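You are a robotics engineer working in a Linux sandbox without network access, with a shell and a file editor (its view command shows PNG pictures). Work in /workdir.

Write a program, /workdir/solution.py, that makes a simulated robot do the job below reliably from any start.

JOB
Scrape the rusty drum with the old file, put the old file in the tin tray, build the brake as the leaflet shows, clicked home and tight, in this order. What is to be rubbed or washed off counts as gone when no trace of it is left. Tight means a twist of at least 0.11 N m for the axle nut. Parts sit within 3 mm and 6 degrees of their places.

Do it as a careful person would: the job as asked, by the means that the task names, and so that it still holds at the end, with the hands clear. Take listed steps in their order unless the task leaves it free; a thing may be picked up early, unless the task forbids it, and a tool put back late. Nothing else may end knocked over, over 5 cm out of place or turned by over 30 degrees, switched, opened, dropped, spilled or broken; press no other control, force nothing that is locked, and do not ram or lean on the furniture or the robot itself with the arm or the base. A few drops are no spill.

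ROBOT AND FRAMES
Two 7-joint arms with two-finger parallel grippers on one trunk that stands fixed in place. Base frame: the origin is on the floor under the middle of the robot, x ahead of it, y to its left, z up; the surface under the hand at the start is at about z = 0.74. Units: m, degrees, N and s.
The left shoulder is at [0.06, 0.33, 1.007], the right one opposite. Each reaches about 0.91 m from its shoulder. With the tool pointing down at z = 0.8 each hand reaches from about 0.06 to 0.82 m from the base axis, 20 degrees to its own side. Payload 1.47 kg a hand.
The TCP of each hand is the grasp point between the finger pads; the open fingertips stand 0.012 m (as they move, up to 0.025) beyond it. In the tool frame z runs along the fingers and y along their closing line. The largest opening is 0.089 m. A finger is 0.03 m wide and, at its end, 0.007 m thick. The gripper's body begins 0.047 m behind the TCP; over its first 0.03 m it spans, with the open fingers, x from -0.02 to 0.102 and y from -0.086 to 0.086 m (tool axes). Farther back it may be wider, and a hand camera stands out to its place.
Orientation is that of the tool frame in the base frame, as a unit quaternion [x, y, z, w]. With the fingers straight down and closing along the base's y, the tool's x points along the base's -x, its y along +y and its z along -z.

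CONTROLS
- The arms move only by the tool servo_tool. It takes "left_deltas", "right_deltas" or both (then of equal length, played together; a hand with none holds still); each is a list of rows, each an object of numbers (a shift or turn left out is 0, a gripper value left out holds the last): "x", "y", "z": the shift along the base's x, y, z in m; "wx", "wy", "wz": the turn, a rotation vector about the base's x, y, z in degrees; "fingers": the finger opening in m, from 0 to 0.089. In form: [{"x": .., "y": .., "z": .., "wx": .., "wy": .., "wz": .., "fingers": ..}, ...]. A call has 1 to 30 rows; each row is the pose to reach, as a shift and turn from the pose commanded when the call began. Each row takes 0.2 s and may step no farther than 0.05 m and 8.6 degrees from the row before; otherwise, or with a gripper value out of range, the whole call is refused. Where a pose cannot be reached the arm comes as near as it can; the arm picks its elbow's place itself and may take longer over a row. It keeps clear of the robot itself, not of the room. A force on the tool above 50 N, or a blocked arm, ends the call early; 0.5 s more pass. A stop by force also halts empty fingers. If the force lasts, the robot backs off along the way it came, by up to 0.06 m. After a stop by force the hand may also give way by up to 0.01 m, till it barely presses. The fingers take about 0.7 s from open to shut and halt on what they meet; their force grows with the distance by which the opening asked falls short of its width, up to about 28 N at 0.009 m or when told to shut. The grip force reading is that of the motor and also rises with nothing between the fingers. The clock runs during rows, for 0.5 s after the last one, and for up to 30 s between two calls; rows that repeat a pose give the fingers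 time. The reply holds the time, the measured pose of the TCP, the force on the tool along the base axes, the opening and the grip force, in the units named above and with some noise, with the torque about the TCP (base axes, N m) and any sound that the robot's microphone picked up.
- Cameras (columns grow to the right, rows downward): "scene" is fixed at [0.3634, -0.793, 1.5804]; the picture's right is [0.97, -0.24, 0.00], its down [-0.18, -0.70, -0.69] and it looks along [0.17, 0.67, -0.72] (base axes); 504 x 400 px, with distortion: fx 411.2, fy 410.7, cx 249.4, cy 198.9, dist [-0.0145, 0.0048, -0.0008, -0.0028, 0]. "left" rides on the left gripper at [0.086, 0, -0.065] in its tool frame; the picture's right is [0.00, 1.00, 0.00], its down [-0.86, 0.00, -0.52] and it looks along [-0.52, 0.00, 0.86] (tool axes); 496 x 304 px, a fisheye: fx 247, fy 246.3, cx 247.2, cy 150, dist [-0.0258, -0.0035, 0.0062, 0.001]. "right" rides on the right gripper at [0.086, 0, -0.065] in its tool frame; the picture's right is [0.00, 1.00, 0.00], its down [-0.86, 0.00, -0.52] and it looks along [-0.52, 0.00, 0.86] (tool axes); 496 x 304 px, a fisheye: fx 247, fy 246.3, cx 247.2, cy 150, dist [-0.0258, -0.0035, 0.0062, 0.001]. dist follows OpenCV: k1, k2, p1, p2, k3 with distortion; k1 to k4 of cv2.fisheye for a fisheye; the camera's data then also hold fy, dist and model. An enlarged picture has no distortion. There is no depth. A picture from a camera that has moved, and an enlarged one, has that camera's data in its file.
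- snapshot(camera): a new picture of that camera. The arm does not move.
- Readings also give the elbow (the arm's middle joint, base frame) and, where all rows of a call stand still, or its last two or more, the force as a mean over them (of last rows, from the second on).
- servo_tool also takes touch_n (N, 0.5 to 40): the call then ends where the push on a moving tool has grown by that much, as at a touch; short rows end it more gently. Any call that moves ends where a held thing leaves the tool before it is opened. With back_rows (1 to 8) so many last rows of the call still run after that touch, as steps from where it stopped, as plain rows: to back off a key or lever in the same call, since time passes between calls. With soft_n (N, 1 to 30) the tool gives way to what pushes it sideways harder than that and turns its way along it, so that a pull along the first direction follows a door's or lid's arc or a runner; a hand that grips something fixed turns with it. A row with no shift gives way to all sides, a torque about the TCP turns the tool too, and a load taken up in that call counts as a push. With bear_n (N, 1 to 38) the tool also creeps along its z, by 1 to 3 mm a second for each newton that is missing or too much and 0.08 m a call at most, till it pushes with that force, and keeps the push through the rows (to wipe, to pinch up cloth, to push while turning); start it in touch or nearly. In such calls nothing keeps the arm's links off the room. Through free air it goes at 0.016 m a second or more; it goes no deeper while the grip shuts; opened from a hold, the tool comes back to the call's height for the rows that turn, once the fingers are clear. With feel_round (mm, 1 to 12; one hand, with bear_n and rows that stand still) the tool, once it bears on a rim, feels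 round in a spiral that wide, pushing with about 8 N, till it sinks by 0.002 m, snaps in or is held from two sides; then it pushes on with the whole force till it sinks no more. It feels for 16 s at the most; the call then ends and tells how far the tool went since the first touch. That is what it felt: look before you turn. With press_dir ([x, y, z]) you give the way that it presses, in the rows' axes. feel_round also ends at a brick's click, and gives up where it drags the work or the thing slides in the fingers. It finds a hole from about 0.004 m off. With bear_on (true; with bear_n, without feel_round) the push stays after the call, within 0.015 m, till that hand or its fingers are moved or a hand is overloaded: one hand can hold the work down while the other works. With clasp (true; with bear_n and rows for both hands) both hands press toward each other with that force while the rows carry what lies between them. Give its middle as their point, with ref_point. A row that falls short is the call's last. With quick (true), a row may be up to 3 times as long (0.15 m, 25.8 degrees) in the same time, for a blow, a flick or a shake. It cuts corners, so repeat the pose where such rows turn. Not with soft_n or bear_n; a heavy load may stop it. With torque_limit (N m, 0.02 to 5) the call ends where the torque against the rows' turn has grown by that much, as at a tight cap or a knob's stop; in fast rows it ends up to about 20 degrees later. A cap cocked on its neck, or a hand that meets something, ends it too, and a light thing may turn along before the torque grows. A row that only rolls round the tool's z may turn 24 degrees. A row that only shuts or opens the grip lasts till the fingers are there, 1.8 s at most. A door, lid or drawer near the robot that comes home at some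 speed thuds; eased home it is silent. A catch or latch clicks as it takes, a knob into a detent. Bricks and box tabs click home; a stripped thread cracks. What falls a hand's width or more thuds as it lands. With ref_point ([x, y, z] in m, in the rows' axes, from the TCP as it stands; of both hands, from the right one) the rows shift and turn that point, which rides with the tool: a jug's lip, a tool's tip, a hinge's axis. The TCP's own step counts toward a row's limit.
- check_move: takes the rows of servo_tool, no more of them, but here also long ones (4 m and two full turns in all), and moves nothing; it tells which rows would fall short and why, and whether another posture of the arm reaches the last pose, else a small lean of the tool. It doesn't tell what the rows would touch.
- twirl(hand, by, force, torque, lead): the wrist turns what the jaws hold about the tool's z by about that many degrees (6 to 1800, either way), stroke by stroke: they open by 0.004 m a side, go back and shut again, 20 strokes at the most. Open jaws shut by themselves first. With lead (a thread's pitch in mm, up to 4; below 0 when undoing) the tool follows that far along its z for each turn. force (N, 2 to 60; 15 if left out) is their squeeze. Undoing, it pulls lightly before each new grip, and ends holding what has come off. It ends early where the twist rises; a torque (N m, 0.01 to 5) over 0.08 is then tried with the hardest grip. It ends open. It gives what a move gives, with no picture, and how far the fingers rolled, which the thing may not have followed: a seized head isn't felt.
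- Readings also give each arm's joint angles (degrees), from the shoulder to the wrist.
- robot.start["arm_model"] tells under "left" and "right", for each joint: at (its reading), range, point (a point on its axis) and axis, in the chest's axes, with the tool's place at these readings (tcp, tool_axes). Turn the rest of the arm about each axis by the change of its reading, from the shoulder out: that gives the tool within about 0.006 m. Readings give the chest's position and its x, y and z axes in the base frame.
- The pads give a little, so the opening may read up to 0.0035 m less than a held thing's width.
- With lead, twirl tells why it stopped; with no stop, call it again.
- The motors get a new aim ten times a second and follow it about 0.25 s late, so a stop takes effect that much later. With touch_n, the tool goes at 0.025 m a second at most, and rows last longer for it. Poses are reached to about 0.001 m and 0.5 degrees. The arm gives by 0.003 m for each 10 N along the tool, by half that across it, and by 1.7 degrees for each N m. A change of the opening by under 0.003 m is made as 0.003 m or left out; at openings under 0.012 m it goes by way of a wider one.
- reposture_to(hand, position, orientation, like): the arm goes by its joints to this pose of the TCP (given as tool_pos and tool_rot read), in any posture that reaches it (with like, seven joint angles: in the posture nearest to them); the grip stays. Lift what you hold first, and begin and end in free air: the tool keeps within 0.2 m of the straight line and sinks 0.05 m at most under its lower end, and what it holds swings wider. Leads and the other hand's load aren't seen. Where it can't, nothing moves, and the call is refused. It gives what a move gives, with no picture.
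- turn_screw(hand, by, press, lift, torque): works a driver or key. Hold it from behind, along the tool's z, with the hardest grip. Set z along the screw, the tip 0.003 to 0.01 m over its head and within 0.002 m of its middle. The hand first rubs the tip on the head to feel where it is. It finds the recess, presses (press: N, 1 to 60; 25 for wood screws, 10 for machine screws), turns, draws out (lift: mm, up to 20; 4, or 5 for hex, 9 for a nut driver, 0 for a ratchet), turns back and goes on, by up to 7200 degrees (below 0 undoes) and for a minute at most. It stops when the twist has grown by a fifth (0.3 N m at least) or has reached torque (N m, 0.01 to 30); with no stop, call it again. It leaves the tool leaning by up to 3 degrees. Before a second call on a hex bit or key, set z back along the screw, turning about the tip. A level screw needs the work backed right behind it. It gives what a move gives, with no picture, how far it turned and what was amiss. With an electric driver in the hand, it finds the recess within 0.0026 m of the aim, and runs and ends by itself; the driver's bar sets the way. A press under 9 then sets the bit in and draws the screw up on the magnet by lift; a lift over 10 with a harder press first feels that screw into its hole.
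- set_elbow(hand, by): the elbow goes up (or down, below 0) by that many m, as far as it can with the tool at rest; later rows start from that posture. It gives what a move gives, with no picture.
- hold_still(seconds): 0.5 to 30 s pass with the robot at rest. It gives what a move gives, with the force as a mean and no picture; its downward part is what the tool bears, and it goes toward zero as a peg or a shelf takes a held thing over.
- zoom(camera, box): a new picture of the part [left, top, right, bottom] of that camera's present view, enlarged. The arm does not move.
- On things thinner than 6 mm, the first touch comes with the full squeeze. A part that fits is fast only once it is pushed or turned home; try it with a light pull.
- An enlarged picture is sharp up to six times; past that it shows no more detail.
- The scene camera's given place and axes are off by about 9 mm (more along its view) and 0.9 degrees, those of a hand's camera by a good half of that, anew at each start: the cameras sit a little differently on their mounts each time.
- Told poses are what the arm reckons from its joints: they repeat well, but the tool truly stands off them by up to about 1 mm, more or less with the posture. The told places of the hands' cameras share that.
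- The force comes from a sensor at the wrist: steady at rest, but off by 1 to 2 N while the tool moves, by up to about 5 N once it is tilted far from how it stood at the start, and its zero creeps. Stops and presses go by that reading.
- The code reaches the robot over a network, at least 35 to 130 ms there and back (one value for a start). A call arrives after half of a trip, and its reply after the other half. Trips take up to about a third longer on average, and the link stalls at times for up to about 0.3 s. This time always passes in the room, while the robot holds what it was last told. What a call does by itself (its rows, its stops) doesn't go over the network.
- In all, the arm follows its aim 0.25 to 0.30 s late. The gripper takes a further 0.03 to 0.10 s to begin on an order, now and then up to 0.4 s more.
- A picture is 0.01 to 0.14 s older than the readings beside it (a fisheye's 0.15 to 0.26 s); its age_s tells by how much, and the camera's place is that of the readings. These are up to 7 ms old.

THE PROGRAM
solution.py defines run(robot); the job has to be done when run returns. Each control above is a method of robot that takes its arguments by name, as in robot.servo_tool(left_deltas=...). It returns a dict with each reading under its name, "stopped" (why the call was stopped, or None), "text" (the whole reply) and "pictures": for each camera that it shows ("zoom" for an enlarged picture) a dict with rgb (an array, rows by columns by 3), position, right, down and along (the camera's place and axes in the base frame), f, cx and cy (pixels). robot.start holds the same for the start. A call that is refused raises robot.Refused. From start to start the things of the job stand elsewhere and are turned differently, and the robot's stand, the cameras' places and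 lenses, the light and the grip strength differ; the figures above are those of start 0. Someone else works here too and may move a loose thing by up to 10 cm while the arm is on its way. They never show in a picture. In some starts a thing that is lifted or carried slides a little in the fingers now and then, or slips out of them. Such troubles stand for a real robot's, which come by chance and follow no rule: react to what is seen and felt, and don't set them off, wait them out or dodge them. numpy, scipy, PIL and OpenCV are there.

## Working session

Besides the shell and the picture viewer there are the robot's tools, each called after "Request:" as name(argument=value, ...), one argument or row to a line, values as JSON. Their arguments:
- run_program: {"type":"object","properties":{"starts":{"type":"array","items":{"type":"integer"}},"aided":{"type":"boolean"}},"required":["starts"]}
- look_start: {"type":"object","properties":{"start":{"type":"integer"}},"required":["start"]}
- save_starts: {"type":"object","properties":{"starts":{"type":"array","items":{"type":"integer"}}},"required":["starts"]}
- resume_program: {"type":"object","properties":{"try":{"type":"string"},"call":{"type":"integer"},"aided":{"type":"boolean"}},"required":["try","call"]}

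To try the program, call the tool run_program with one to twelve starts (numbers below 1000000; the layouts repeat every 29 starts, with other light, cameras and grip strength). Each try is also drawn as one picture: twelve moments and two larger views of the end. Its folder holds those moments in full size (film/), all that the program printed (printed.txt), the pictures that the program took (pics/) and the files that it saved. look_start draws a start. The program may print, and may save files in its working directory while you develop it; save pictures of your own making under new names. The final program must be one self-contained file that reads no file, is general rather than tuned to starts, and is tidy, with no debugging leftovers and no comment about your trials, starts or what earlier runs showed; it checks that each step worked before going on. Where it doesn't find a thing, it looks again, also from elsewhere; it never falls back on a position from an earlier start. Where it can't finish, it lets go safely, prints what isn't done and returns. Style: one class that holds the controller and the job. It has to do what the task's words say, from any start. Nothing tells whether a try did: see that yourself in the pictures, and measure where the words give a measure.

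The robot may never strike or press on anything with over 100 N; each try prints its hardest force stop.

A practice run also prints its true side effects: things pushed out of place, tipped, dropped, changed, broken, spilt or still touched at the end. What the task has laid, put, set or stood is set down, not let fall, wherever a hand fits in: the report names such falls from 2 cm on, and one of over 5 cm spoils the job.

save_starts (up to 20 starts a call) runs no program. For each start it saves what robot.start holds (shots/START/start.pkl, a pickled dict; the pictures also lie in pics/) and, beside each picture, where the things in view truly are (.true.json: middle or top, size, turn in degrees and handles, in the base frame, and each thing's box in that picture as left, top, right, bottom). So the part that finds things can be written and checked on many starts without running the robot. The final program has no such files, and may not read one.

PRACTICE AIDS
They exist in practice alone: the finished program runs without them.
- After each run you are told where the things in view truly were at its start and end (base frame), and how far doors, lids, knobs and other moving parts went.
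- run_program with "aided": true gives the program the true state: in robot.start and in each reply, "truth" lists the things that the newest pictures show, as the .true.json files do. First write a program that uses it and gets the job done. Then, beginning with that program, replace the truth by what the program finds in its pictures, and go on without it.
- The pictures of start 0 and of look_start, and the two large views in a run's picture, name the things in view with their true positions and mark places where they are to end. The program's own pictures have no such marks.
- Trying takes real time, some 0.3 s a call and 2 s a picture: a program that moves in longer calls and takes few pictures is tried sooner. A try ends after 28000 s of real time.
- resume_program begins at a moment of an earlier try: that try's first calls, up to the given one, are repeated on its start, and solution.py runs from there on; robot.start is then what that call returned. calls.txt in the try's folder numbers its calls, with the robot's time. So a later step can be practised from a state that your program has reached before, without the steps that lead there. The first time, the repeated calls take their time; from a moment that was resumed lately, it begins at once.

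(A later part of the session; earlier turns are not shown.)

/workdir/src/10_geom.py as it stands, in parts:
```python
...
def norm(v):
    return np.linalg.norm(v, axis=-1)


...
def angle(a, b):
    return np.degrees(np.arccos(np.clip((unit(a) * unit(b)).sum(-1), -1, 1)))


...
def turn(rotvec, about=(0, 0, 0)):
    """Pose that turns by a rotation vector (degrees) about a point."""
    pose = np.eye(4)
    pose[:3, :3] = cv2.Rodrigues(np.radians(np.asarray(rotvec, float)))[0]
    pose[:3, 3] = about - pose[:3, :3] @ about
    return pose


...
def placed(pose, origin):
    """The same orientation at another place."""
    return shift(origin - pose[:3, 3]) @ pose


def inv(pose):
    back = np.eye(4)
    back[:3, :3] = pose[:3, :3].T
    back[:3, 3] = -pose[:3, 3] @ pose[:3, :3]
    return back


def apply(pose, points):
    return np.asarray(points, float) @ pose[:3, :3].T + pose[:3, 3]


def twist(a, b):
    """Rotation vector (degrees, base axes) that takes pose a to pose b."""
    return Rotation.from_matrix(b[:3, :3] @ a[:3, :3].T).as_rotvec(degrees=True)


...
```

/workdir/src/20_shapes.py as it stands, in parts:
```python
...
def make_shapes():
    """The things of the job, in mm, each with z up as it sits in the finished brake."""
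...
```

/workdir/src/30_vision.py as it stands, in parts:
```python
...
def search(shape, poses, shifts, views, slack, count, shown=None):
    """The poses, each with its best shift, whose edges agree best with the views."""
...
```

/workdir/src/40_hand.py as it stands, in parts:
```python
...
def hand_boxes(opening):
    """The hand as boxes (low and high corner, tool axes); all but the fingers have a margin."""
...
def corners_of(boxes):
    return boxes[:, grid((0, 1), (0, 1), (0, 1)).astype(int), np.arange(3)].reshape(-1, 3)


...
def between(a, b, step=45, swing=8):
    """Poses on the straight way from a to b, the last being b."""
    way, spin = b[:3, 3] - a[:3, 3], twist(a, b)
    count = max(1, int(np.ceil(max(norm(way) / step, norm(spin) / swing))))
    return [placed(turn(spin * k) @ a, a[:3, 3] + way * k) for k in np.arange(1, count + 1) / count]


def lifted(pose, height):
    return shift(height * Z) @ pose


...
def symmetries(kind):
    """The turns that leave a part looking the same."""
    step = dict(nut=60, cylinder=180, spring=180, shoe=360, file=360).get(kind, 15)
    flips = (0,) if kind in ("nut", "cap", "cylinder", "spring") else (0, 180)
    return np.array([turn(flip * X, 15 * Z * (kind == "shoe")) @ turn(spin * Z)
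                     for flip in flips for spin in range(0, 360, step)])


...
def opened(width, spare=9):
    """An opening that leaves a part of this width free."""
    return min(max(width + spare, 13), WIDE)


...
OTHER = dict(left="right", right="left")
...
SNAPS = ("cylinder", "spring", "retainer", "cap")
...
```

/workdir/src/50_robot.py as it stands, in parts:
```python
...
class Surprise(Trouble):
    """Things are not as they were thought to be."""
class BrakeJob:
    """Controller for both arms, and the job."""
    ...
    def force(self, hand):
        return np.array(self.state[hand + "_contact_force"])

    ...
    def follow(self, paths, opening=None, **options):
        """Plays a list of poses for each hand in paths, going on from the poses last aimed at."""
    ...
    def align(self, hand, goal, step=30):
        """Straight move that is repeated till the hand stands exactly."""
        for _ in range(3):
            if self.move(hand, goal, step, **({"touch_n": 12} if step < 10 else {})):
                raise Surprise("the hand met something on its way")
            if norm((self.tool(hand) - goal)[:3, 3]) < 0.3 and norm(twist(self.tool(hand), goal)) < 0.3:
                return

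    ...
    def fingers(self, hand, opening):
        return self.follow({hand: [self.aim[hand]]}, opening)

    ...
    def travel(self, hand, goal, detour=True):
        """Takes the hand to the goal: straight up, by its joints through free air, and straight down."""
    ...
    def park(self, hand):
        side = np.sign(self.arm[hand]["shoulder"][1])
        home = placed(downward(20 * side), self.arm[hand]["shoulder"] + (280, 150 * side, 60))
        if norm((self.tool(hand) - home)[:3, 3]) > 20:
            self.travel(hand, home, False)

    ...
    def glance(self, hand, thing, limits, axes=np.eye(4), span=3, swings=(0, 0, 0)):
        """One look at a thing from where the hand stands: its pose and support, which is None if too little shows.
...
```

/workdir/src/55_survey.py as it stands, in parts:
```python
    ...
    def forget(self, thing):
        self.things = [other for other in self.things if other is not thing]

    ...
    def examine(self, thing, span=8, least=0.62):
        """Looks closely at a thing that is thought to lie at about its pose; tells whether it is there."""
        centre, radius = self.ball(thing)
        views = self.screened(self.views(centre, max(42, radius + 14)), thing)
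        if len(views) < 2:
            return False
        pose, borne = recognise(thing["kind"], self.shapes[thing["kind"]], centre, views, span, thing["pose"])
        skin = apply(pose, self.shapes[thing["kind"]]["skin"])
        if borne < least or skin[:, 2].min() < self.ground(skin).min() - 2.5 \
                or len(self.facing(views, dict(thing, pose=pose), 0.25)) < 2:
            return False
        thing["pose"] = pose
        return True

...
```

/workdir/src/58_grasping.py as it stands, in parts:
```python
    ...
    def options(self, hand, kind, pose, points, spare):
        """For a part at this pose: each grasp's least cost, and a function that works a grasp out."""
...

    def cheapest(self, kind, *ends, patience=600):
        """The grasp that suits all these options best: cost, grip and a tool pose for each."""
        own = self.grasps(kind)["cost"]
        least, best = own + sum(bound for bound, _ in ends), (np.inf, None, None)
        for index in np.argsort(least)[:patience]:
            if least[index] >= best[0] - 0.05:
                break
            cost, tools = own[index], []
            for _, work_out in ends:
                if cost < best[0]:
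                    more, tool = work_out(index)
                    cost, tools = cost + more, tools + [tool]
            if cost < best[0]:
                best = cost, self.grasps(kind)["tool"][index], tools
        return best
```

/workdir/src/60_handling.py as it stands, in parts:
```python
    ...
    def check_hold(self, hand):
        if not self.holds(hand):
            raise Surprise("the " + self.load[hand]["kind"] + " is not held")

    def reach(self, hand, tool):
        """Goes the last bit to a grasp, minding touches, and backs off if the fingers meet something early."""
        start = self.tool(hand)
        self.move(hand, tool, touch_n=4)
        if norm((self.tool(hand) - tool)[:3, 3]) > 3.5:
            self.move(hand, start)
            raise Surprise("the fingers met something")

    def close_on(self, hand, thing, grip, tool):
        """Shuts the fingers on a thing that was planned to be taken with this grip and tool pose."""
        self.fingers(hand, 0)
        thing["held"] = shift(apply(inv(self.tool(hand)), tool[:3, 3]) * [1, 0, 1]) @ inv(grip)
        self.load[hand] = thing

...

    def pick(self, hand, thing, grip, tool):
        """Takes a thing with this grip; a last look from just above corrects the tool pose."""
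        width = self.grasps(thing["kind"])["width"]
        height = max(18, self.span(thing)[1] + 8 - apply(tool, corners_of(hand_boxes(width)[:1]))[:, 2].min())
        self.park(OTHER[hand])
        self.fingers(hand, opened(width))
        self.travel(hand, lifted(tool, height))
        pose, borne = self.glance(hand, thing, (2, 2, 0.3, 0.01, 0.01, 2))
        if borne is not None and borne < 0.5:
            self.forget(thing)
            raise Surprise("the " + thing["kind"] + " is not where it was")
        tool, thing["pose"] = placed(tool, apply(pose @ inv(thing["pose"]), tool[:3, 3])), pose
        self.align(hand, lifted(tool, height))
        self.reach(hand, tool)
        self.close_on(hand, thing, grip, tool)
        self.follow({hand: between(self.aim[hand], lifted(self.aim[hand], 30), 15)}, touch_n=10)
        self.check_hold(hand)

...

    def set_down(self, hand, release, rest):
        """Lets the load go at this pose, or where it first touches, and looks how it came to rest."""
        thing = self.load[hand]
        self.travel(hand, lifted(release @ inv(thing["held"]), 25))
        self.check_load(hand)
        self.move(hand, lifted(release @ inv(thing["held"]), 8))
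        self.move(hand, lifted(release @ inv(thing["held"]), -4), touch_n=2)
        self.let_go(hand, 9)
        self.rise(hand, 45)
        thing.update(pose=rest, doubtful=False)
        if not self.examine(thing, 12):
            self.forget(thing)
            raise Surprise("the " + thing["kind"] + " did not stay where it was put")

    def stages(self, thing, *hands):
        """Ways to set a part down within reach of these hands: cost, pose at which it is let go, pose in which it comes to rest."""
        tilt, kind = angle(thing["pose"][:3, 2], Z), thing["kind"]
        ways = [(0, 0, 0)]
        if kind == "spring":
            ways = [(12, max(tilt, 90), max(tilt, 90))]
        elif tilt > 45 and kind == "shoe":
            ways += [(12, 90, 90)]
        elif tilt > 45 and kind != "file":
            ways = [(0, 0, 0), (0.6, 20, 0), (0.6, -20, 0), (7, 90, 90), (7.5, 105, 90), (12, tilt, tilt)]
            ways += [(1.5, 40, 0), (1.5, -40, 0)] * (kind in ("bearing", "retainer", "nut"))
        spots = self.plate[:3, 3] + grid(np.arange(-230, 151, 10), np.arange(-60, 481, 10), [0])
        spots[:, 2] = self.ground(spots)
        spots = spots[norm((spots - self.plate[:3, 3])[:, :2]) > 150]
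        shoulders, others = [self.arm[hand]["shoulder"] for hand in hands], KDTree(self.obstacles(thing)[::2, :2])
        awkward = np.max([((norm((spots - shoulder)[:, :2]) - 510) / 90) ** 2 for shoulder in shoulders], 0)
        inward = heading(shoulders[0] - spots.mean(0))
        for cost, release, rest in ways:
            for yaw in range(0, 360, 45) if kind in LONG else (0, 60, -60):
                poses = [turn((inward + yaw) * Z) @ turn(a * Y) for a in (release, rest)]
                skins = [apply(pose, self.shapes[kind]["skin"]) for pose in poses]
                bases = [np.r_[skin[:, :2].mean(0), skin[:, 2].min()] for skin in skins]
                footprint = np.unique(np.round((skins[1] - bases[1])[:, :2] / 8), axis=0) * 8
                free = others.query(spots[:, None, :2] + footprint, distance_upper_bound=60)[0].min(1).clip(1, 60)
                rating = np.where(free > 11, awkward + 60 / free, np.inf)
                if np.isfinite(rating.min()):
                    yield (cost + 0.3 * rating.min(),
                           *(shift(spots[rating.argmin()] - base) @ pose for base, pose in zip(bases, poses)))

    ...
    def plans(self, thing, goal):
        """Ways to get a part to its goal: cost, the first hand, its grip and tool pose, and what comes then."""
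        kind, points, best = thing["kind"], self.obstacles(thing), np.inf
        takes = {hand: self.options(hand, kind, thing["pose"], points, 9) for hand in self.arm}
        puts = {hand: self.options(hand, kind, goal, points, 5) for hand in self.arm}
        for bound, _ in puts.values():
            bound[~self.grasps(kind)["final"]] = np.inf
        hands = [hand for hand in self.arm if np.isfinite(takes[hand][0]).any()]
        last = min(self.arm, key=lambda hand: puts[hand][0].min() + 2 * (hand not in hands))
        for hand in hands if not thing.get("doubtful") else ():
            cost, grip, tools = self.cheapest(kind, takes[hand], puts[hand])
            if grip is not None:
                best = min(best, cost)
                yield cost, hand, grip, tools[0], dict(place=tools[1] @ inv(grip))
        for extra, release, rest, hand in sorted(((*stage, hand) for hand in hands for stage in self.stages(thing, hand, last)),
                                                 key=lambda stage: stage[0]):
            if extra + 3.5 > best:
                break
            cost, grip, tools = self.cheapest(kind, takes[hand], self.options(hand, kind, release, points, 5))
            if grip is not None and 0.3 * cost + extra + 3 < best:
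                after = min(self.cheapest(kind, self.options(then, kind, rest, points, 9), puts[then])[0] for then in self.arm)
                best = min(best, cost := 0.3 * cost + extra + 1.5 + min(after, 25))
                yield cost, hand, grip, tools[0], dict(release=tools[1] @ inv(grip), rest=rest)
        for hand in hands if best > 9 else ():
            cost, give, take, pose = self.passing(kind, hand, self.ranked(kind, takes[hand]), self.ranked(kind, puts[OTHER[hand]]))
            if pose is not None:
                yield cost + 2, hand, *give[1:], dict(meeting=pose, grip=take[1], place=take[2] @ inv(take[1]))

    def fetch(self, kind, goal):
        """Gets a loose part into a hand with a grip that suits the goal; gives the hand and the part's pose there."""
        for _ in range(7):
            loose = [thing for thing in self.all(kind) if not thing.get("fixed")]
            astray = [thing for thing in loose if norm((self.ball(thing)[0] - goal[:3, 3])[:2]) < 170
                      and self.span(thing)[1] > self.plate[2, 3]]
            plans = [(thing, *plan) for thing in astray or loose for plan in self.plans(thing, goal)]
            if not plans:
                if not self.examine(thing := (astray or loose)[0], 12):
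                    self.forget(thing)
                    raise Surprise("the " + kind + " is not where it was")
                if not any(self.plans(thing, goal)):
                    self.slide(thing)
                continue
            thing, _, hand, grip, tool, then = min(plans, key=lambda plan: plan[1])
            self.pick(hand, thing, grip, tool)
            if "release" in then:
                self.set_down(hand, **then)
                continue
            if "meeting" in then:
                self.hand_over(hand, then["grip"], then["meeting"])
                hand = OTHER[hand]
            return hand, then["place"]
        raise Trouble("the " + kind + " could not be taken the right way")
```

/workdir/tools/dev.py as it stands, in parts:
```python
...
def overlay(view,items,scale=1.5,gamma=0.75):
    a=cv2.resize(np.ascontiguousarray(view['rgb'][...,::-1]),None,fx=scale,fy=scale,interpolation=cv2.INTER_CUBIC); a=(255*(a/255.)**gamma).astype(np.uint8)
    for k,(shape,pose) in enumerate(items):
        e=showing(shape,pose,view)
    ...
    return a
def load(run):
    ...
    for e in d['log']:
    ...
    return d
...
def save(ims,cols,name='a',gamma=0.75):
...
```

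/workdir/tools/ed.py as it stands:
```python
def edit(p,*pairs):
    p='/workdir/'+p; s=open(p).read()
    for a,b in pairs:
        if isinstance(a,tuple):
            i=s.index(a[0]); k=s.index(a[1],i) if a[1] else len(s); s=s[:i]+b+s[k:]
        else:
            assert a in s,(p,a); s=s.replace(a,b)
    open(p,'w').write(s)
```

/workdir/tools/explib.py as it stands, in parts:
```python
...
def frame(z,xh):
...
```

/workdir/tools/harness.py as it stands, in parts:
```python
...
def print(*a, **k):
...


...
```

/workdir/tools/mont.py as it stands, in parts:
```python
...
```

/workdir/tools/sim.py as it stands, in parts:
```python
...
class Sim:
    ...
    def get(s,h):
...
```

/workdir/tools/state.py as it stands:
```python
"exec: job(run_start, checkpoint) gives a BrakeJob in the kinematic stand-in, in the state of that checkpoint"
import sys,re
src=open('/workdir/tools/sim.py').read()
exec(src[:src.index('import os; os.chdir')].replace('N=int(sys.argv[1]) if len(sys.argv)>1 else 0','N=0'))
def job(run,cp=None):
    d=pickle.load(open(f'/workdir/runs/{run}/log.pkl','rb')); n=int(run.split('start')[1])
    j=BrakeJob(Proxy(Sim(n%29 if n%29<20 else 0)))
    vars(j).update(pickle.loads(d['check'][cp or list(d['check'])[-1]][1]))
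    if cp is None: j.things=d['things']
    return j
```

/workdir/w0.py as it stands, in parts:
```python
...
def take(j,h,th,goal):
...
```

```bash
cd /workdir && python3 - <<'E'
import json,glob,collections
for s in range(20):
    out=set()
    for f in glob.glob(f'shots/{s}/pics/*.true.json'):
        d=json.load(open(f)); d=d if isinstance(d,list) else d.get('things',d)
        for t in d:
            if t.get('tilt') and abs(t['tilt'])>3: out.add((t['name'],round(t['tilt'])))
    print(s,sorted(out))
E
sed -n 1,200p tools/sim.py | head -120
```

```text
0 [('grease cap', 16), ('return spring', 90), ('return spring', 177), ('wheel cylinder', 86)]
1 [('return spring', 90), ('wheel cylinder', 153)]
2 [('return spring', 90), ('wheel cylinder', 86)]
3 [('return spring', 90), ('wheel cylinder', 86)]
4 [('return spring', 90), ('return spring', 177), ('wheel cylinder', 86)]
5 [('return spring', 90), ('wheel cylinder', 86)]
6 [('return spring', 90), ('return spring', 98), ('spring retainer', 90), ('spring retainer', 180), ('wheel cylinder', 86)]
7 [('axle nut', 36), ('return spring', 90), ('return spring', 180), ('wheel cylinder', 86)]
8 [('return spring', 90), ('wheel cylinder', 86)]
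9 [('grease cap', 16), ('return spring', 90), ('spring retainer', 180), ('wheel cylinder', 86)]
10 [('return spring', 90), ('return spring', 132), ('wheel cylinder', 86)]
11 [('return spring', 90), ('wheel cylinder', 86)]
12 [('return spring', 90), ('wheel cylinder', 86)]
13 [('return spring', 90), ('wheel bearing', 20), ('wheel cylinder', 86)]
14 [('return spring', 90), ('wheel cylinder', 86)]
15 [('return spring', 90), ('wheel cylinder', 86)]
16 [('return spring', 90), ('return spring', 164), ('wheel cylinder', 86)]
17 [('return spring', 90), ('wheel cylinder', 86)]
18 [('return spring', 90), ('wheel cylinder', 86)]
19 [('return spring', 90), ('wheel cylinder', 86)]
"kinematic stand-in for the robot: catches coding and planning errors before a real try"
import sys, os, pickle, numpy as np
from scipy.spatial.transform import Rotation
g={'__name__':'sol','SIMMED':1}; exec(compile(open('/workdir/solution.py').read(),'/workdir/solution.py','exec'),g); globals().update({k:v for k,v in g.items() if not k.startswith('__')})
class Sim:
    class Refused(Exception): pass
    def __init__(s,n):
        s.start=pickle.load(open(f'/workdir/shots/{n}/start.pkl','rb')); s.st={k:v for k,v in s.start.items() if k not in('pictures','arm_model')}; s.st['text']=''
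        sys.path.insert(0,'/workdir/tools'); from truth import truth; s.start['truth']=s.st['truth']=truth(n)
        s.arm={h:make_arm(s.start['arm_model'][h],shift(0,0,1007)) for h in('left','right')}
    def get(s,h):
        T=shift(1000*np.array(s.st[h+'_tool_pos'])); T[:3,:3]=Rotation.from_quat(s.st[h+'_tool_rot']).as_matrix(); return T
    def put(s,h,T):
        s.st[h+'_tool_pos']=(T[:3,3]/1000).tolist(); s.st[h+'_tool_rot']=Rotation.from_matrix(T[:3,:3]).as_quat().tolist(); q=posture(s.arm[h],T,0)
        if q is None: print('SIM: unreachable',h,T[:3,3])
        else: s.st[h+'_joint angles']=q.tolist()
    def servo_tool(s,**kw):
        for h in s.arm:
            rows=kw.get(h+'_deltas')
            if rows:
                assert len(rows)<=30; T=s.get(h); last=T
                for r in rows:
                    N=placed(turn([r.get(k,0) for k in('wx','wy','wz')])@T,T[:3,3]+1000*np.array([r.get(k,0) for k in 'xyz']))
                    assert norm((N-last)[:3,3])<50 and norm(twist(last,N))<8.6,'row too long'; last=N
                    if 'fingers' in r: s.st[h+'_grip_width']=r['fingers']
                s.put(h,last); s.st['time']+=0.2*len(rows)+0.5
        return dict(s.st)
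    def reposture_to(s,hand,position,orientation,like):
        T=shift(1000*np.array(position)); T[:3,:3]=Rotation.from_quat(orientation).as_matrix(); s.put(hand,T); s.st['time']+=3; return dict(s.st)
    def hold_still(s,seconds): s.st['time']+=seconds; return dict(s.st)
    def twirl(s,**kw): return dict(s.st)
    def check_move(s,**kw): return dict(s.st)
    def zoom(s,camera,box): return dict(pictures=dict(zoom=dict(rgb=np.zeros((496,496,3),np.uint8),f=800,cx=248,cy=248)))

N=int(sys.argv[1]) if len(sys.argv)>1 else 0
KIND={'axle nut':'nut','bearing spacer':'spacer','grease cap':'cap','hold-down spring':'coil','new brake shoe':'shoe','return spring':'spring','spring retainer':'retainer','wheel bearing':'bearing','wheel cylinder':'cylinder','old file':'file','rusty drum':'drum','tin tray':'tray','tray':'tray'}
PL=pickle.load(open('/workdir/plates.pkl','rb'))
def find_plate(j):
    rng=np.random.default_rng(N); j.plate=shift(*PL[N][0],800); j.table=740.
    j.things=[dict(kind='plate',pose=j.plate,fixed=True),dict(kind='block',pose=j.on_bench(-196,-59),fixed=True),dict(kind='board',pose=j.on_bench(-20,385),fixed=True),dict(kind='leaflet',pose=j.on_bench(*PL[N][1][:2])@turn(PL[N][1][2]*Z))]
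    j.board=j.things[2]['pose']
    for t in j.robot.truth:
        k=KIND.get(t['name'])
        if not k: continue
        c=1000*np.array(t.get('centre',t.get('top'))); R=turn(t['yaw']*Z); up=c[2]-j.ground(c[None])[0]
        if k=='drum': R=R@turn(45*Z)@turn(180*X)
        if k in('spring','cylinder'): R=R@turn(90*Z)@turn((rng.choice([90,-90]) if k=='spring' else 0 if up>12.5 and rng.random()<.7 else rng.choice([86,-86,150]))*Y)
        if k in('nut','cap') and 'ODD' in os.environ: R=R@turn(rng.choice([0,180])*X)
        if k=='spacer' and up<15 or k=='coil' and 'ODD' in os.environ and rng.random()<.5 or k=='cap' and up>22: R=R@turn(90*Y)
        sk=apply(R,j.shapes[k]['skin']); lo,hi=j.shapes[k]['skin'].min(0),j.shapes[k]['skin'].max(0)
        p=c-apply(R,(lo+hi)/2); p[2]=(j.ground(c[None])[0] if k not in('file','drum','tray','shoe') else 740)-sk[:,2].min(); j.things.append(dict(kind=k,pose=placed(R,p)))
    for k in j.missing(): j.things.append(dict(kind=k,pose=j.on_bench(rng.uniform(0,100),rng.uniform(540,600),-j.shapes[k]['skin'][:,2].min())))
BrakeJob.find_plate=find_plate; BrakeJob.survey=lambda j:None
BrakeJob.check_carried=lambda j,d:None
BrakeJob.glance=lambda j,h,t,*a,**k:(t['pose'],0.9)
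def examine(j,t,*a):
    n=len(j.views(j.ball(t)[0],max(42,j.ball(t)[1]+14)))
    if n<2: print('SIM: few views',t['kind'],n)
    return True
BrakeJob.examine=examine
def examine_big(j,k,r,s):
    n=len(j.views(j.ball(j.all(k)[0])[0],r,2,30,'right'))
    if n<2: print('SIM: few views',k,n)
    return j.all(k)[0]
BrakeJob.examine_big=examine_big
BrakeJob.rusty_sectors=lambda j,d:print('rust views',len(j.views(apply(d['pose'],41.5*Z),95,3,22,'right'))) or []
W=[0]
def pre(name,f):
    old=getattr(BrakeJob,name)
    def new(j,*a,**k): f(j,*a,**k); return old(j,*a,**k)
    setattr(BrakeJob,name,new)
pre('close_on',lambda j,h,t,*a:W.__setitem__(0,j.grasps(t['kind'])['width'])); pre('grab',lambda j,h,d,g,w,*a:W.__setitem__(0,w)); pre('poke',lambda j,*a:W.__setitem__(0,0))
_f=BrakeJob.fingers; BrakeJob.fingers=lambda j,h,o:_f(j,h,o or W[0])
def press(j,h,f,*a,**k): j.clicks+=f>=20
BrakeJob.press=press; _s=Sim.twirl; Sim.twirl=lambda s,**k:dict(s.st,stopped="torque",**{k["hand"]+"_grip_width":0.029})
_m=BrakeJob.move; BrakeJob.move=lambda j,h,goal,*a,**k:_m(j,h,lifted(goal,14) if k.get('touch_n')==2 and j.load[h] and j.load[h]['kind']=='file' else goal,*a,**k)
_w=BrakeJob.swing
_t=BrakeJob.travel
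def travel(j,hand,goal,detour=True):
    try: return _t(j,hand,goal,detour)
    except Trouble:
        if not detour:
            arm,boxes,points=j.arm[hand],j.bulk(hand),j.surroundings(hand); print('DEBUG goal',goal[:3,3],goal[:3,2],'room',j.room(goal,boxes,points),'above',j.above(goal,boxes))
            for level in j.table+np.array([0,100,140,180,215,250,290,340]):
                down,end=j.raised(hand,goal,level,lambda p:True)
                if down is None: print(level,'unreachable'); continue
                steps=np.linspace(j.joints(hand),end,30); P=[forward(arm,q)[0] for q in steps]
                print(level,(down-goal)[:3,3],'down %.0f'%min(j.room(p,boxes,points,30) for p in between(down,goal,8)),'way',[round(j.room(p,boxes,points,60)) for p in P[::-3]],'above %.0f'%min(j.above(p,boxes) for p in P),end)
        raise
BrakeJob.travel=travel
import os; os.chdir('/tmp'); t0=time.time(); run(Sim(N)); print('cpu %.0f'%(time.time()-t0))
```

```bash
cd /workdir && cat > /tmp/t2.py <<'E'
exec(open('/workdir/tools/dev.py').read())
import collections
S=make_shapes(); j=BrakeJob.__new__(BrakeJob); j.shapes=S; j.screened=lambda v,t:v
res=collections.defaultdict(list); t0=time.time()
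for run in sys.argv[1:]:
    d=load(run)
    for n,e in enumerate(d['log']):
        if not e['tag'].startswith('held') : continue
        kind,pose=e['over'][0]
        if kind=='file': continue
        v=e['view']; j.picture=lambda *a:v; th=dict(kind=kind,pose=pose); tw=6*(kind=='shoe')
        p1,q1=j.glance('left',th,(1.5,0.4,1,0.5,4,0.5),v['tool'],3,(0,0,0))
        if q1 is None or q1>0.8: continue
        p2,q2=j.glance('left',th,(8,0.4,8,0.5+tw/2,15,0.5+tw),v['tool'],12,(0,20,tw)); R=v['tool'][:3,:3]
        res[kind].append(q2-q1)
        if q2>q1+0.04: print(run,n,kind,'%.2f %.2f'%(q1,q2),((apply(p2,S[kind]['middle'])-apply(p1,S[kind]['middle']))@R).round(1),(twist(p1,p2)@R).round(0),flush=True)
print({k:(len(v),round(float(np.median(v)),2)) for k,v in res.items()},time.time()-t0)
E
(python3 /tmp/t2.py 043_start12 043_start3 043_start4 043_start5 > /tmp/o1 2>&1 & python3 /tmp/t2.py 043_start6 043_start8 043_start9 040_start10 040_start14 > /tmp/o2 2>&1; wait); cat /tmp/o1 /tmp/o2 | cut -c1-200
```

```text
043_start12 109 cylinder 0.74 0.86 [-0.6 -0.1  1. ] [-0.  2. -0.]
043_start12 141 spring 0.66 0.77 [ 2.8 -0.1  0.3] [ 0.  3. -0.]
043_start12 148 coil 0.74 0.79 [-0.3 -0.   0.4] [-0. 10.  0.]
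043_start12 215 nut 0.71 0.87 [-1.6 -0.   2.2] [-0.  1. -0.]
043_start5 102 shoe 0.52 0.68 [ 0.3 -0.1  0.1] [ 1. -5. -1.]
043_start5 134 coil 0.71 0.83 [ 0.7 -0.   1.3] [-0.  0. -0.]
{'cylinder': (1, 0.12), 'shoe': (12, 0.0), 'spring': (7, 0.01), 'coil': (7, 0.01), 'nut': (2, 0.07), 'cap': (3, 0.01)} 12.534348011016846
043_start6 125 cylinder 0.66 0.86 [-0.9  0.2  1.8] [-0.  4.  0.]
043_start6 172 spring 0.74 0.85 [ 0.7 -0.  -2.7] [-0.  2. -0.]
043_start6 173 spring 0.79 0.84 [4.  0.2 2.2] [-0.  5. -0.]
043_start8 114 spring 0.68 0.86 [ 0.2 -0.1 -2.3] [-0.  2. -0.]
040_start10 139 spring 0.77 0.83 [ 3.1 -0.1 -2.2] [-0.  2. -0.]
040_start10 142 coil 0.67 0.78 [-1.7 -0.1  1.8] [ 0.  6. -0.]
040_start10 145 coil 0.66 0.73 [-3.  -0.1  2.8] [ 0. 11. -0.]
040_start14 102 spring 0.76 0.87 [ 0.5 -0.1 -2.9] [-0. -2.  0.]
{'cylinder': (2, 0.08), 'shoe': (12, -0.0), 'spring': (10, 0.04), 'coil': (5, 0.02), 'cap': (2, -0.0)} 13.045751810073853
```

```bash
cd /workdir && f=runs/043_start11/detail.txt; awk '/CHECKPOINT .*turn_drum/{p=1} p' $f | grep -v '^ \.\|posture off' | cut -c1-150 | head -22; cat /tmp/t1.py
```

```text
== CHECKPOINT 3turn_drum call 413 t863
   [80] drum [  17.4 -237.6   13.2] yaw -81.0
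   [82] glance drum [0.9 0.8 0.3] [-0.2  0.   0.1] q 0.89
#429 t888 grabbed right off [-0.2 -1.3 -0.5] [-0.5 -0.1 -0.3] F [-0.4 -2.3  0.6] w 7.2
   [83] glance drum [ 0.1 -0.3 -0. ] [0.  0.1 0.2] q 0.38
#442 t914 grabbed left off [-0.7 -0.  -2. ] [ 0.4  0.4 -0.4] F [-1.8 -1.2 -4.6] w 9.6
   [84] glance drum [ 2.6  0.6 -0.1] [ 0.1 -0.1 -0.6] q 0.25
Looking again: the fingers met something
#503 t993 surveyed
Looking again: the drum is not where it was
#550 t1060 surveyed
Looking again: the drum is not where it was
#597 t1126 surveyed
Looking again: the drum is not where it was
#644 t1193 surveyed
Looking again: the drum is not where it was
#691 t1261 surveyed
Looking again: the drum is not where it was
Stopped, because it went wrong too often
Not done: turning the drum over, fitting the cylinder, fitting the shoe, fitting the shoe, fitting the spring, fitting the spring, fitting the coil, f
exec(open('/workdir/tools/state.py').read())
import re,glob
def logged(run):
    d=pickle.load(open(f'/workdir/runs/{run}/log.pkl','rb')); return d
def withview(j,e):
    v=dict(e['view'],rgb=cv2.imdecode(e['jpg'],1)); j.picture=lambda *a,**k: v; j.tool=lambda h: e['tools'][h]; j.width=lambda h: e['widths'][h]; return v
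G=_G=None
for f in sorted(glob.glob('runs/04[03]_start*/detail.txt')):
    run=f.split('/')[1]; t=open(f).read()
    if 'CHECKPOINT 3turn' not in t: continue
    seg=t.split('CHECKPOINT 3turn')[1].split('CHECKPOINT')[0].split('Looking again')[0]
    m=re.findall(r'\[(\d+)\] glance drum \[([^\]]*)\] \[([^\]]*)\] q ([\d.]+)',seg)[-1]
    d=logged(run); e=d['log'][int(m[0])]; j=job(run,'3turn_drum'); v=withview(j,e)
    drum=j.all('drum')[0]; fitp=e['over'][0][1]; c=apply(fitp,j.shapes['drum']['middle'])
    dt,dr=(np.array(x.split(),float) for x in m[1:3])
    drum['pose']=shift(-dt)@turn(-dr,c)@fitp
    skin=apply(drum['pose'],j.shapes['drum']['skin']); foot=skin[skin[:,2].argmin()]
    axes=frame(Z,drum['pose'][:3,2],foot); t0=time.time()
    globals()['print']=lambda *a,**k: None
    pose,q=j.glance('right',drum,(4,6,0.6,4,1,2),axes,3,(8,0,0))
    top=np.array([-STUD,0,68.])
    _print(run,'old q',m[3],'stud',(apply(fitp,top)-apply(drum['pose'],top))@axes[:3,:3],'| new q %.2f'%q,'stud',(apply(pose,top)-apply(drum['pose'],top))@axes[:3,:3],'turn',twist(drum['pose'],pose)@axes[:3,:3],'%.1fs'%(time.time()-t0))
```

```bash
cd /workdir && cat > /tmp/t3.py <<'E'
exec(open('/workdir/tools/dev.py').read())
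S=make_shapes(); j=BrakeJob.__new__(BrakeJob); j.shapes=S; j.screened=lambda v,t:v
ims=[]
for run,n in (('043_start12',141),('043_start6',172),('043_start8',114),('040_start10',139),('040_start10',145),('043_start6',125)):
    e=load(run)['log'][n]; kind,pose=e['over'][0]; v=e['view']; j.picture=lambda *a:v; th=dict(kind=kind,pose=pose)
    p2,q2=j.glance('left',th,(8,0.4,8,0.5,15,0.5),v['tool'],12,(0,20,0))
    ims.append(overlay(v,[(S[kind],pose),(S[kind],p2)],1.0))
save(ims,3)
E
python3 /tmp/t3.py
```

```text
(992, 1488, 3)
```

View /workdir/view/a.png

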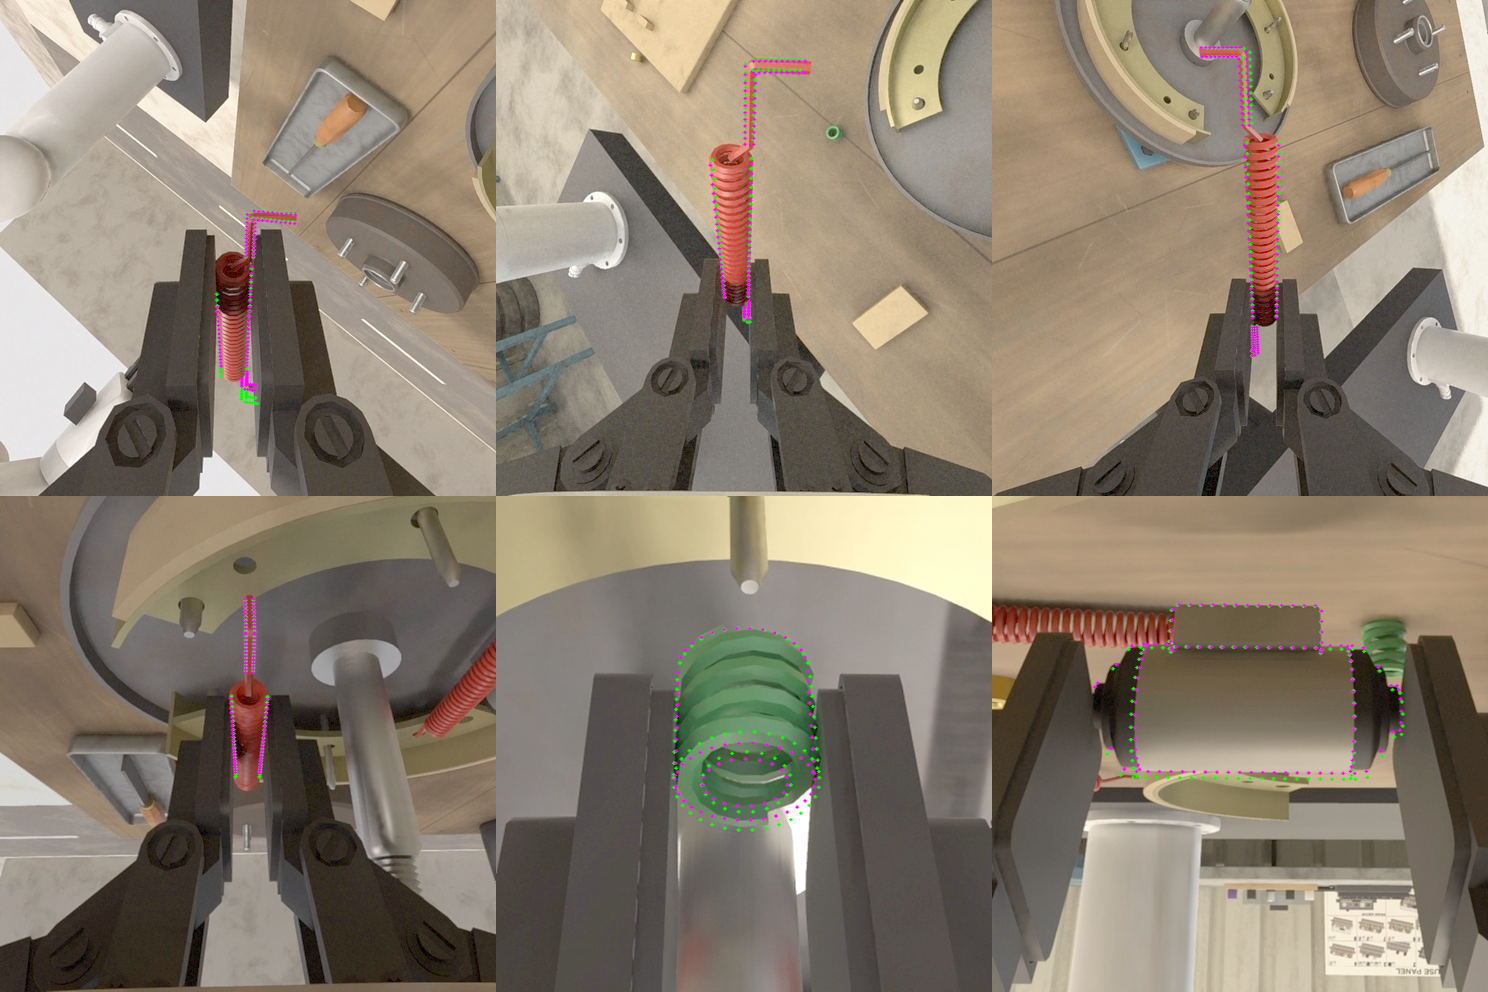

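```bash
cd /workdir && python3 - <<'E'
import re,glob,numpy as np
for f in sorted(glob.glob('runs/0[34][0-9]_start*/detail.txt')):
    if f<'runs/039': continue
    last=''
    for l in open(f):
        m=re.search(r'picked (\w+) lean (\d+)',l)
        if m: last=m[2]
        m=re.search(r'\[(\d+)\] held (\w+) \[([^\]]*)\] \[([^\]]*)\] q (\S+)',l)
        if m:
            d=np.array(m[3].split(),float); r=np.array(m[4].split(),float)
            if m[2]!='file' and (np.linalg.norm(d)>1.7 or abs(r[1])>6): print(f[5:-11],m[1],m[2],d,r[1],m[5],'picklean',last)
E
```

```text
039_start0 68 cylinder [ 1.5 -0.2  1.1] -4.0 0.52 picklean 0
039_start17 78 spring [1.9 0.  0.2] 1.8 0.72 picklean 1
040_start10 104 spring [1.7 0.1 0.6] 0.2 0.62 picklean 5
040_start5 153 shoe [-1.1  0.1  3.2] 7.0 0.47 picklean 20
041_start15 56 bearing [ 1.1 -0.1 -1.5] -1.1 0.92 picklean 30
043_start12 134 shoe [-1.4 -0.4 -0.9] 0.6 0.55 picklean 20
043_start12 215 nut [3.  0.2 1.1] -0.3 0.65 picklean 0
043_start3 206 spring [-1.6  0.1 -0.9] 0.7 0.87 picklean 0
043_start3 253 cap [ 1.4 -0.   1.4] -0.3 0.61 picklean 10
043_start5 92 cylinder [2.  0.1 1.3] -0.6 0.59 picklean 58
043_start5 102 shoe [-2.4 -0.2 -0.6] 3.1 0.47 picklean 20
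043_start5 103 shoe [-1.5 -0.1 -1.8] -3.1 0.68 picklean 20
043_start6 125 cylinder [ 2.  -0.2  1. ] 0.3 0.63 picklean 57
```

```bash
cd /workdir && cp -r src /tmp/src_043 && python3 - <<'E'
exec(open('/workdir/tools/ed.py').read())
edit('src/40_hand.py',
 ('''    """The turns that leave a part looking the same."""''','''    """The turns that make no difference to a part; a retainer looks the same upside down, but does not snap so."""'''),
 ('''("nut", "cap", "cylinder", "spring") else (0, 180)''','''(*SNAPS, "nut") else (0, 180)'''))
edit('src/55_survey.py',
 ('''            return False
        thing["pose"] = pose
        return True
''','''            return False
        upset = thing["kind"] == "retainer" and angle(pose[:3, 2], thing["pose"][:3, 2]) > 120
        thing["pose"] = pose @ turn(180 * upset * X)
        return True
'''))
edit('src/60_handling.py',
 (('    def pick(self','    def set_down('),'''    def take(self, hand, thing, grip, tool, spare=9):
        """Shuts the hand on a thing with this grip, after a last look from just above; gives the force felt in free air."""
        width = self.grasps(thing["kind"])["width"]
        height = max(18, self.span(thing)[1] + 8 - apply(tool, corners_of(hand_boxes(width)[:1]))[:, 2].min())
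        self.park(OTHER[hand])
        self.fingers(hand, opened(width, spare))
        self.travel(hand, lifted(tool, height))
        pose, borne = self.glance(hand, thing, (2, 2, 0.3, 0.01, 0.01, 2))
        if borne is not None and borne < 0.5:
            self.forget(thing)
            raise Surprise("the " + thing["kind"] + " is not where it was")
        tool, thing["pose"] = placed(tool, apply(pose @ inv(thing["pose"]), tool[:3, 3])), pose
        self.align(hand, lifted(tool, height))
        free = self.force(hand)
        self.reach(hand, tool)
        self.close_on(hand, thing, grip, tool)
        return free

    def lift(self, hand):
        self.follow({hand: between(self.aim[hand], lifted(self.aim[hand], 30), 15)}, touch_n=10)
        self.check_hold(hand)

    def check_load(self, hand):
        """Looks how the load truly sits between the fingers: about as it was taken, or slid down, or swung."""
        thing, tool, best = self.load[hand], self.tool(hand), 0.45
        thing["pose"], twisted = tool @ thing["held"], 6 * (thing["kind"] == "shoe")
        down = tool[:3, 1] * tool[2, 1] - Z + 0.01 * tool[:3, 2]
        axes = frame(down, np.cross(tool[:3, 1], down), tool[:3, 3])
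        for span, swings, limits, enough in (
                (3, (0, 0, 0), (1.5, 0.4, 1, 0.5, 4, 0.5), 0.8), (8, (0, 0, 0), (0.4, 0.4, 6, 0.5, 4, 0.5), 0.5),
                (12, (0, 20, twisted), (8, 0.4, 8, 0.5 + twisted / 2, 15, 0.5 + twisted), 0.5)):
            self.check_hold(hand)
            pose, borne = self.glance(hand, thing, limits, axes, span, swings)
            if borne is not None and borne > best + 0.05:
                best, thing["held"] = borne, inv(self.tool(hand)) @ pose
            if borne is None or best > enough:
                return

'''),
 ('''            self.pick(hand, thing, grip, tool)
''','''            self.take(hand, thing, grip, tool)
            self.lift(hand)
'''),
 ('''        puts = {hand: self.options(hand, kind, goal, points, 5) for hand in self.arm}
        for bound, _ in puts.values():
            bound[~self.grasps(kind)["final"]] = np.inf
''','''        puts = {hand: self.fittings(hand, kind, goal, points) for hand in self.arm}
'''),
 ('''            ways = [(12, max(tilt, 90), max(tilt, 90))]
''','''            ways = [(12, max(tilt, 90), max(tilt, 90))] + [(13, 30, 90), (14, 0, 90)] * int(tilt < 60)
'''))
edit('src/58_grasping.py',
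 ('''    def cheapest(''','''    def fittings(self, hand, kind, pose, points):
        """The options for a part at its place in the brake."""
        bound, work_out = self.options(hand, kind, pose, points, 5)
        return np.where(self.grasps(kind)["final"], bound, np.inf), work_out

    def cheapest('''))
E
grep -n 'pick' src/*.py; cat src/62_scrape.py | sed -n 1,45p
```

```text
src/62_scrape.py:18:            self.pick(hand, file, *give[1:])

    # ------------------------------------------------------------ scraping

    def take_file(self):
        """Gets the file into the right hand, in line with the fingers; the left hand offers it by the blade."""
        (file,), grasps = self.all("file"), self.grasps("file")
        by_handle = [(0, spin @ file_grip()) for spin in grasps["spins"]]
        by_blade = [(cost, grip) for cost, grip in zip(grasps["cost"], grasps["tool"])
                    if grip[0, 3] > 20 and abs(grip[0, 2]) < 0.1]
        if self.load["right"] is not file:
            for hand, takes in ("left", by_handle), ("right", by_blade):
                gives = self.ranked("file", self.options(hand, "file", file["pose"], self.obstacles(file), 9), 200)
                _, give, take, pose = self.passing("file", hand, gives, takes)
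                if pose is not None:
                    break
            else:
                raise Trouble("there is no way to take the file")
            self.pick(hand, file, *give[1:])
            if hand == "left":
                self.hand_over(hand, take[1], pose)
        if norm(apply(file["held"], FILE_END) - apply(inv(file_grip()), FILE_END)) > 30 or abs(file["held"][0, 1]) < 0.9:
            for hand, takes in ("right", by_blade), ("left", by_handle):
                _, _, take, pose = self.passing("file", hand, [(0, inv(file["held"]))], takes)
                if pose is None:
                    raise Trouble("there is no way to grip the file anew")
                self.hand_over(hand, take[1], pose)
        return file

    def scrape_sector(self, drum, azimuth, count):
        """Rubs the file's end to and fro over one sector of the drum's floor.

        The file stands upright and moves along the fingers' closing line, so that it cannot swing in them.
        """
        hand, file, floor = "right", self.take_file(), apply(drum["pose"], 41.5 * Z)
        across = compass(heading(floor - self.arm[hand]["shoulder"]) - 90)

        def holding(yaw, lean, side=0, radius=57, height=0):
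            upright = turn(lean * across) @ downward(azimuth + side + yaw)
            upright = upright @ turn(np.degrees(np.arcsin(file["held"][0, 0])) * -Y)
            return placed(upright, floor + radius * compass(azimuth + side) + height * Z) @ shift(-apply(file["held"], FILE_END))

        ways = grid((0, 180), np.arange(0, 13, 1.5))
        paths = [[holding(*way, height=60), *(holding(*way, side, 77) for side in (-42, 0, 42))] for way in ways]
        way = ways[self.choose("reach into the drum", hand, paths, ways[:, 1], hand_boxes(24), self.obstacles(file), 20)]
        self.travel(hand, holding(*way, height=72))
```

```bash
cd /workdir && f=runs/043_start6/detail.txt; awk '/CHECKPOINT .*spring/{p=1} p' $f | grep -v '^ \.\|posture off' | cut -c1-135 | grep -v 'surveyed' | awk '/CHECKPOINT/{n++} n>=1' | tail -52
```

```text
   [167] glance spring [ 0.1 -0.2 -0.1] [ 0. -0.  0.] q 0.81
#844 t1492 picked spring lean 2 left [540.6 274.9 798.6] F [1.2 0.4 0.6] w 9.9
   [168] held spring [ 1.  -0.6  0. ] [-0.   1.9 -0. ] q 0.92
#861 t1516 taken over right [362.6 -19.2 989.5] F [ 0.2 -0.6 -0.3] w 9.9
   [169] held spring [-1.   0.  -0.1] [ 0.  -0.3 -0.3] q 0.87
#870 t1527   touch right off [-0.2 -0.1  1. ] [ 0.1  0.3 -0.3] F [-0.2 -0.4  0.8] w 9.9
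#871 t1529   press 6 {'upright': np.False_} right off [0.5 0.2 0.5] [ 0.2  0.  -0.3] F [-0.7 -0.3  6.2] w 9.9
#872 t1531   press 14  right off [0.4 0.3 0.1] [ 0.6 -0.2 -0.1] F [-2.9 -2.6 15.7] w 9.9
#875 t1535   unloaded right off [-0.4 -0.2  1. ] [ 0.2  0.2 -0.3] F [0.3 0.4 3.1] w 9.9
   [170] glance spring [-0.5  0.  -0. ] [-0.   0.1 -0.4] q 0.81
#889 t1555   press 8  left off [ 0.5 -1.3  0.3] [0. 0. 0.] F [0.8 2.  8.2] w 0.0
#890 t1557   press 20  left off [ 0.5 -1.1  0.1] [0. 0. 0.] F [-1.4  2.8 22. ] w 0.0
   #891 servo: heard: snap
#891 t1560   press 30  left off [-0.1 -0.8 -0.8] [0. 0. 0.] F [-6.   5.2 32.8] w 0.0
   poked spring True
== CHECKPOINT 8spring call 895 t1564
   [171] glance spring [-3.  -0.9  0. ] [ 0.  -0.   0.6] q 0.74
#909 t1588 picked spring lean 3 right [293.4 311.8 798.7] F [ 0.  -0.2 -0.5] w 10.5
   [172] held spring [ 0.3  0.2 -0.3] [0.1 0.3 0.4] q 0.72
#925 t1610 taken over left [391.2  72.9 988.6] F [0.8 0.6 0.8] w 10.5
   [173] held spring [-0.5 -0.1 -0.4] [0.2 0.2 0.3] q 0.78
#934 t1621   touch left off [-0.3 -0.1  9.8] [-0.2  0.  -0.4] F [0.8 0.2 1.8] w 10.5
#935 t1623   press 6 {'upright': np.True_} left off [-0.1 -0.2  9.6] [-0.  -0.1 -0.1] F [-0.3  1.3  5. ] w 10.5
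   #936 servo: the left tool went since the first touch: [0.0014, 0.0007, -0.0093] | stopped in row 2 (left hand): it sank and bears ag
#936 t1628   press 10 {'feel_round': 2} left off [1.5 0.2 0.3] [ 0.1 -0.3 -0.1] F [0.7 1.  1.6] w 9.9
#937 t1630   press 14  left off [1.5 0.2 0.2] [ 0.3 -0.5 -0. ] F [-2.4  3.2 14.9] w 9.9
#940 t1634   unloaded left off [0.8 0.5 0.2] [ 0.2 -0.3 -0.1] F [0.6 0.7 2. ] w 9.9
   [174] glance spring [0.7 0.  0.1] [-0.  -0.   0.5] q 0.62
#953 t1649   press 8  left off [ 0.  -0.  -0.9] [0. 0. 0.] F [-0.8  1.6  7.9] w 0.0
#954 t1652   press 20  left off [ 0.  -0.  -0.9] [0. 0. 0.] F [-4.7  4.3 22.4] w 0.0
#955 t1654   press 30  left off [-0.1  0.1 -1. ] [0. 0. 0.] F [-7.2  7.5 32.5] w 0.0
   poked spring False
Looking again: the spring is not home
   #1030 servo: heard: snap
   [191] examine spring False [393.5  38.7 819.4] tilt 0
Looking again: the spring is not where it was drawn
#1099 t1879   press 8  left off [-0.2 -0.  -0.8] [0. 0. 0.] F [-0.5  1.2  8. ] w 0.0
#1100 t1881   press 20  left off [-0.3  0.1 -0.9] [0. 0. 0.] F [-4.5  3.6 22.6] w 0.0
#1101 t1883   press 30  left off [-0.4  0.2 -0.9] [0. 0. 0.] F [-7.7  6.  32.7] w 0.0
   poked spring False
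Looking again: the spring is not home
   [223] examine spring False [392.9  40.7 819.7] tilt 0
Looking again: the spring is not where it was drawn
#1243 t2106   press 8  left off [-0.2 -0.4 -0.6] [0. 0. 0.] F [-1.7  2.4  9.9] w 0.0
#1244 t2108   press 20  left off [-0.3 -0.3 -0.7] [0. 0. 0.] F [-3.9  3.6 20.8] w 0.0
#1245 t2110   press 30  left off [-0.4 -0.3 -0.7] [0. 0. 0.] F [-8.   6.3 32.6] w 0.0
   poked spring False
Looking again: the spring is not home
   [255] examine spring False [392.9  40.8 819.8] tilt 0
Looking again: the spring is not where it was drawn
Stopped, because it went wrong too often
Not done: fitting the spring, fitting the coil, fitting the coil, fitting the retainer, fitting the retainer, fitting the bearing, fitt
```

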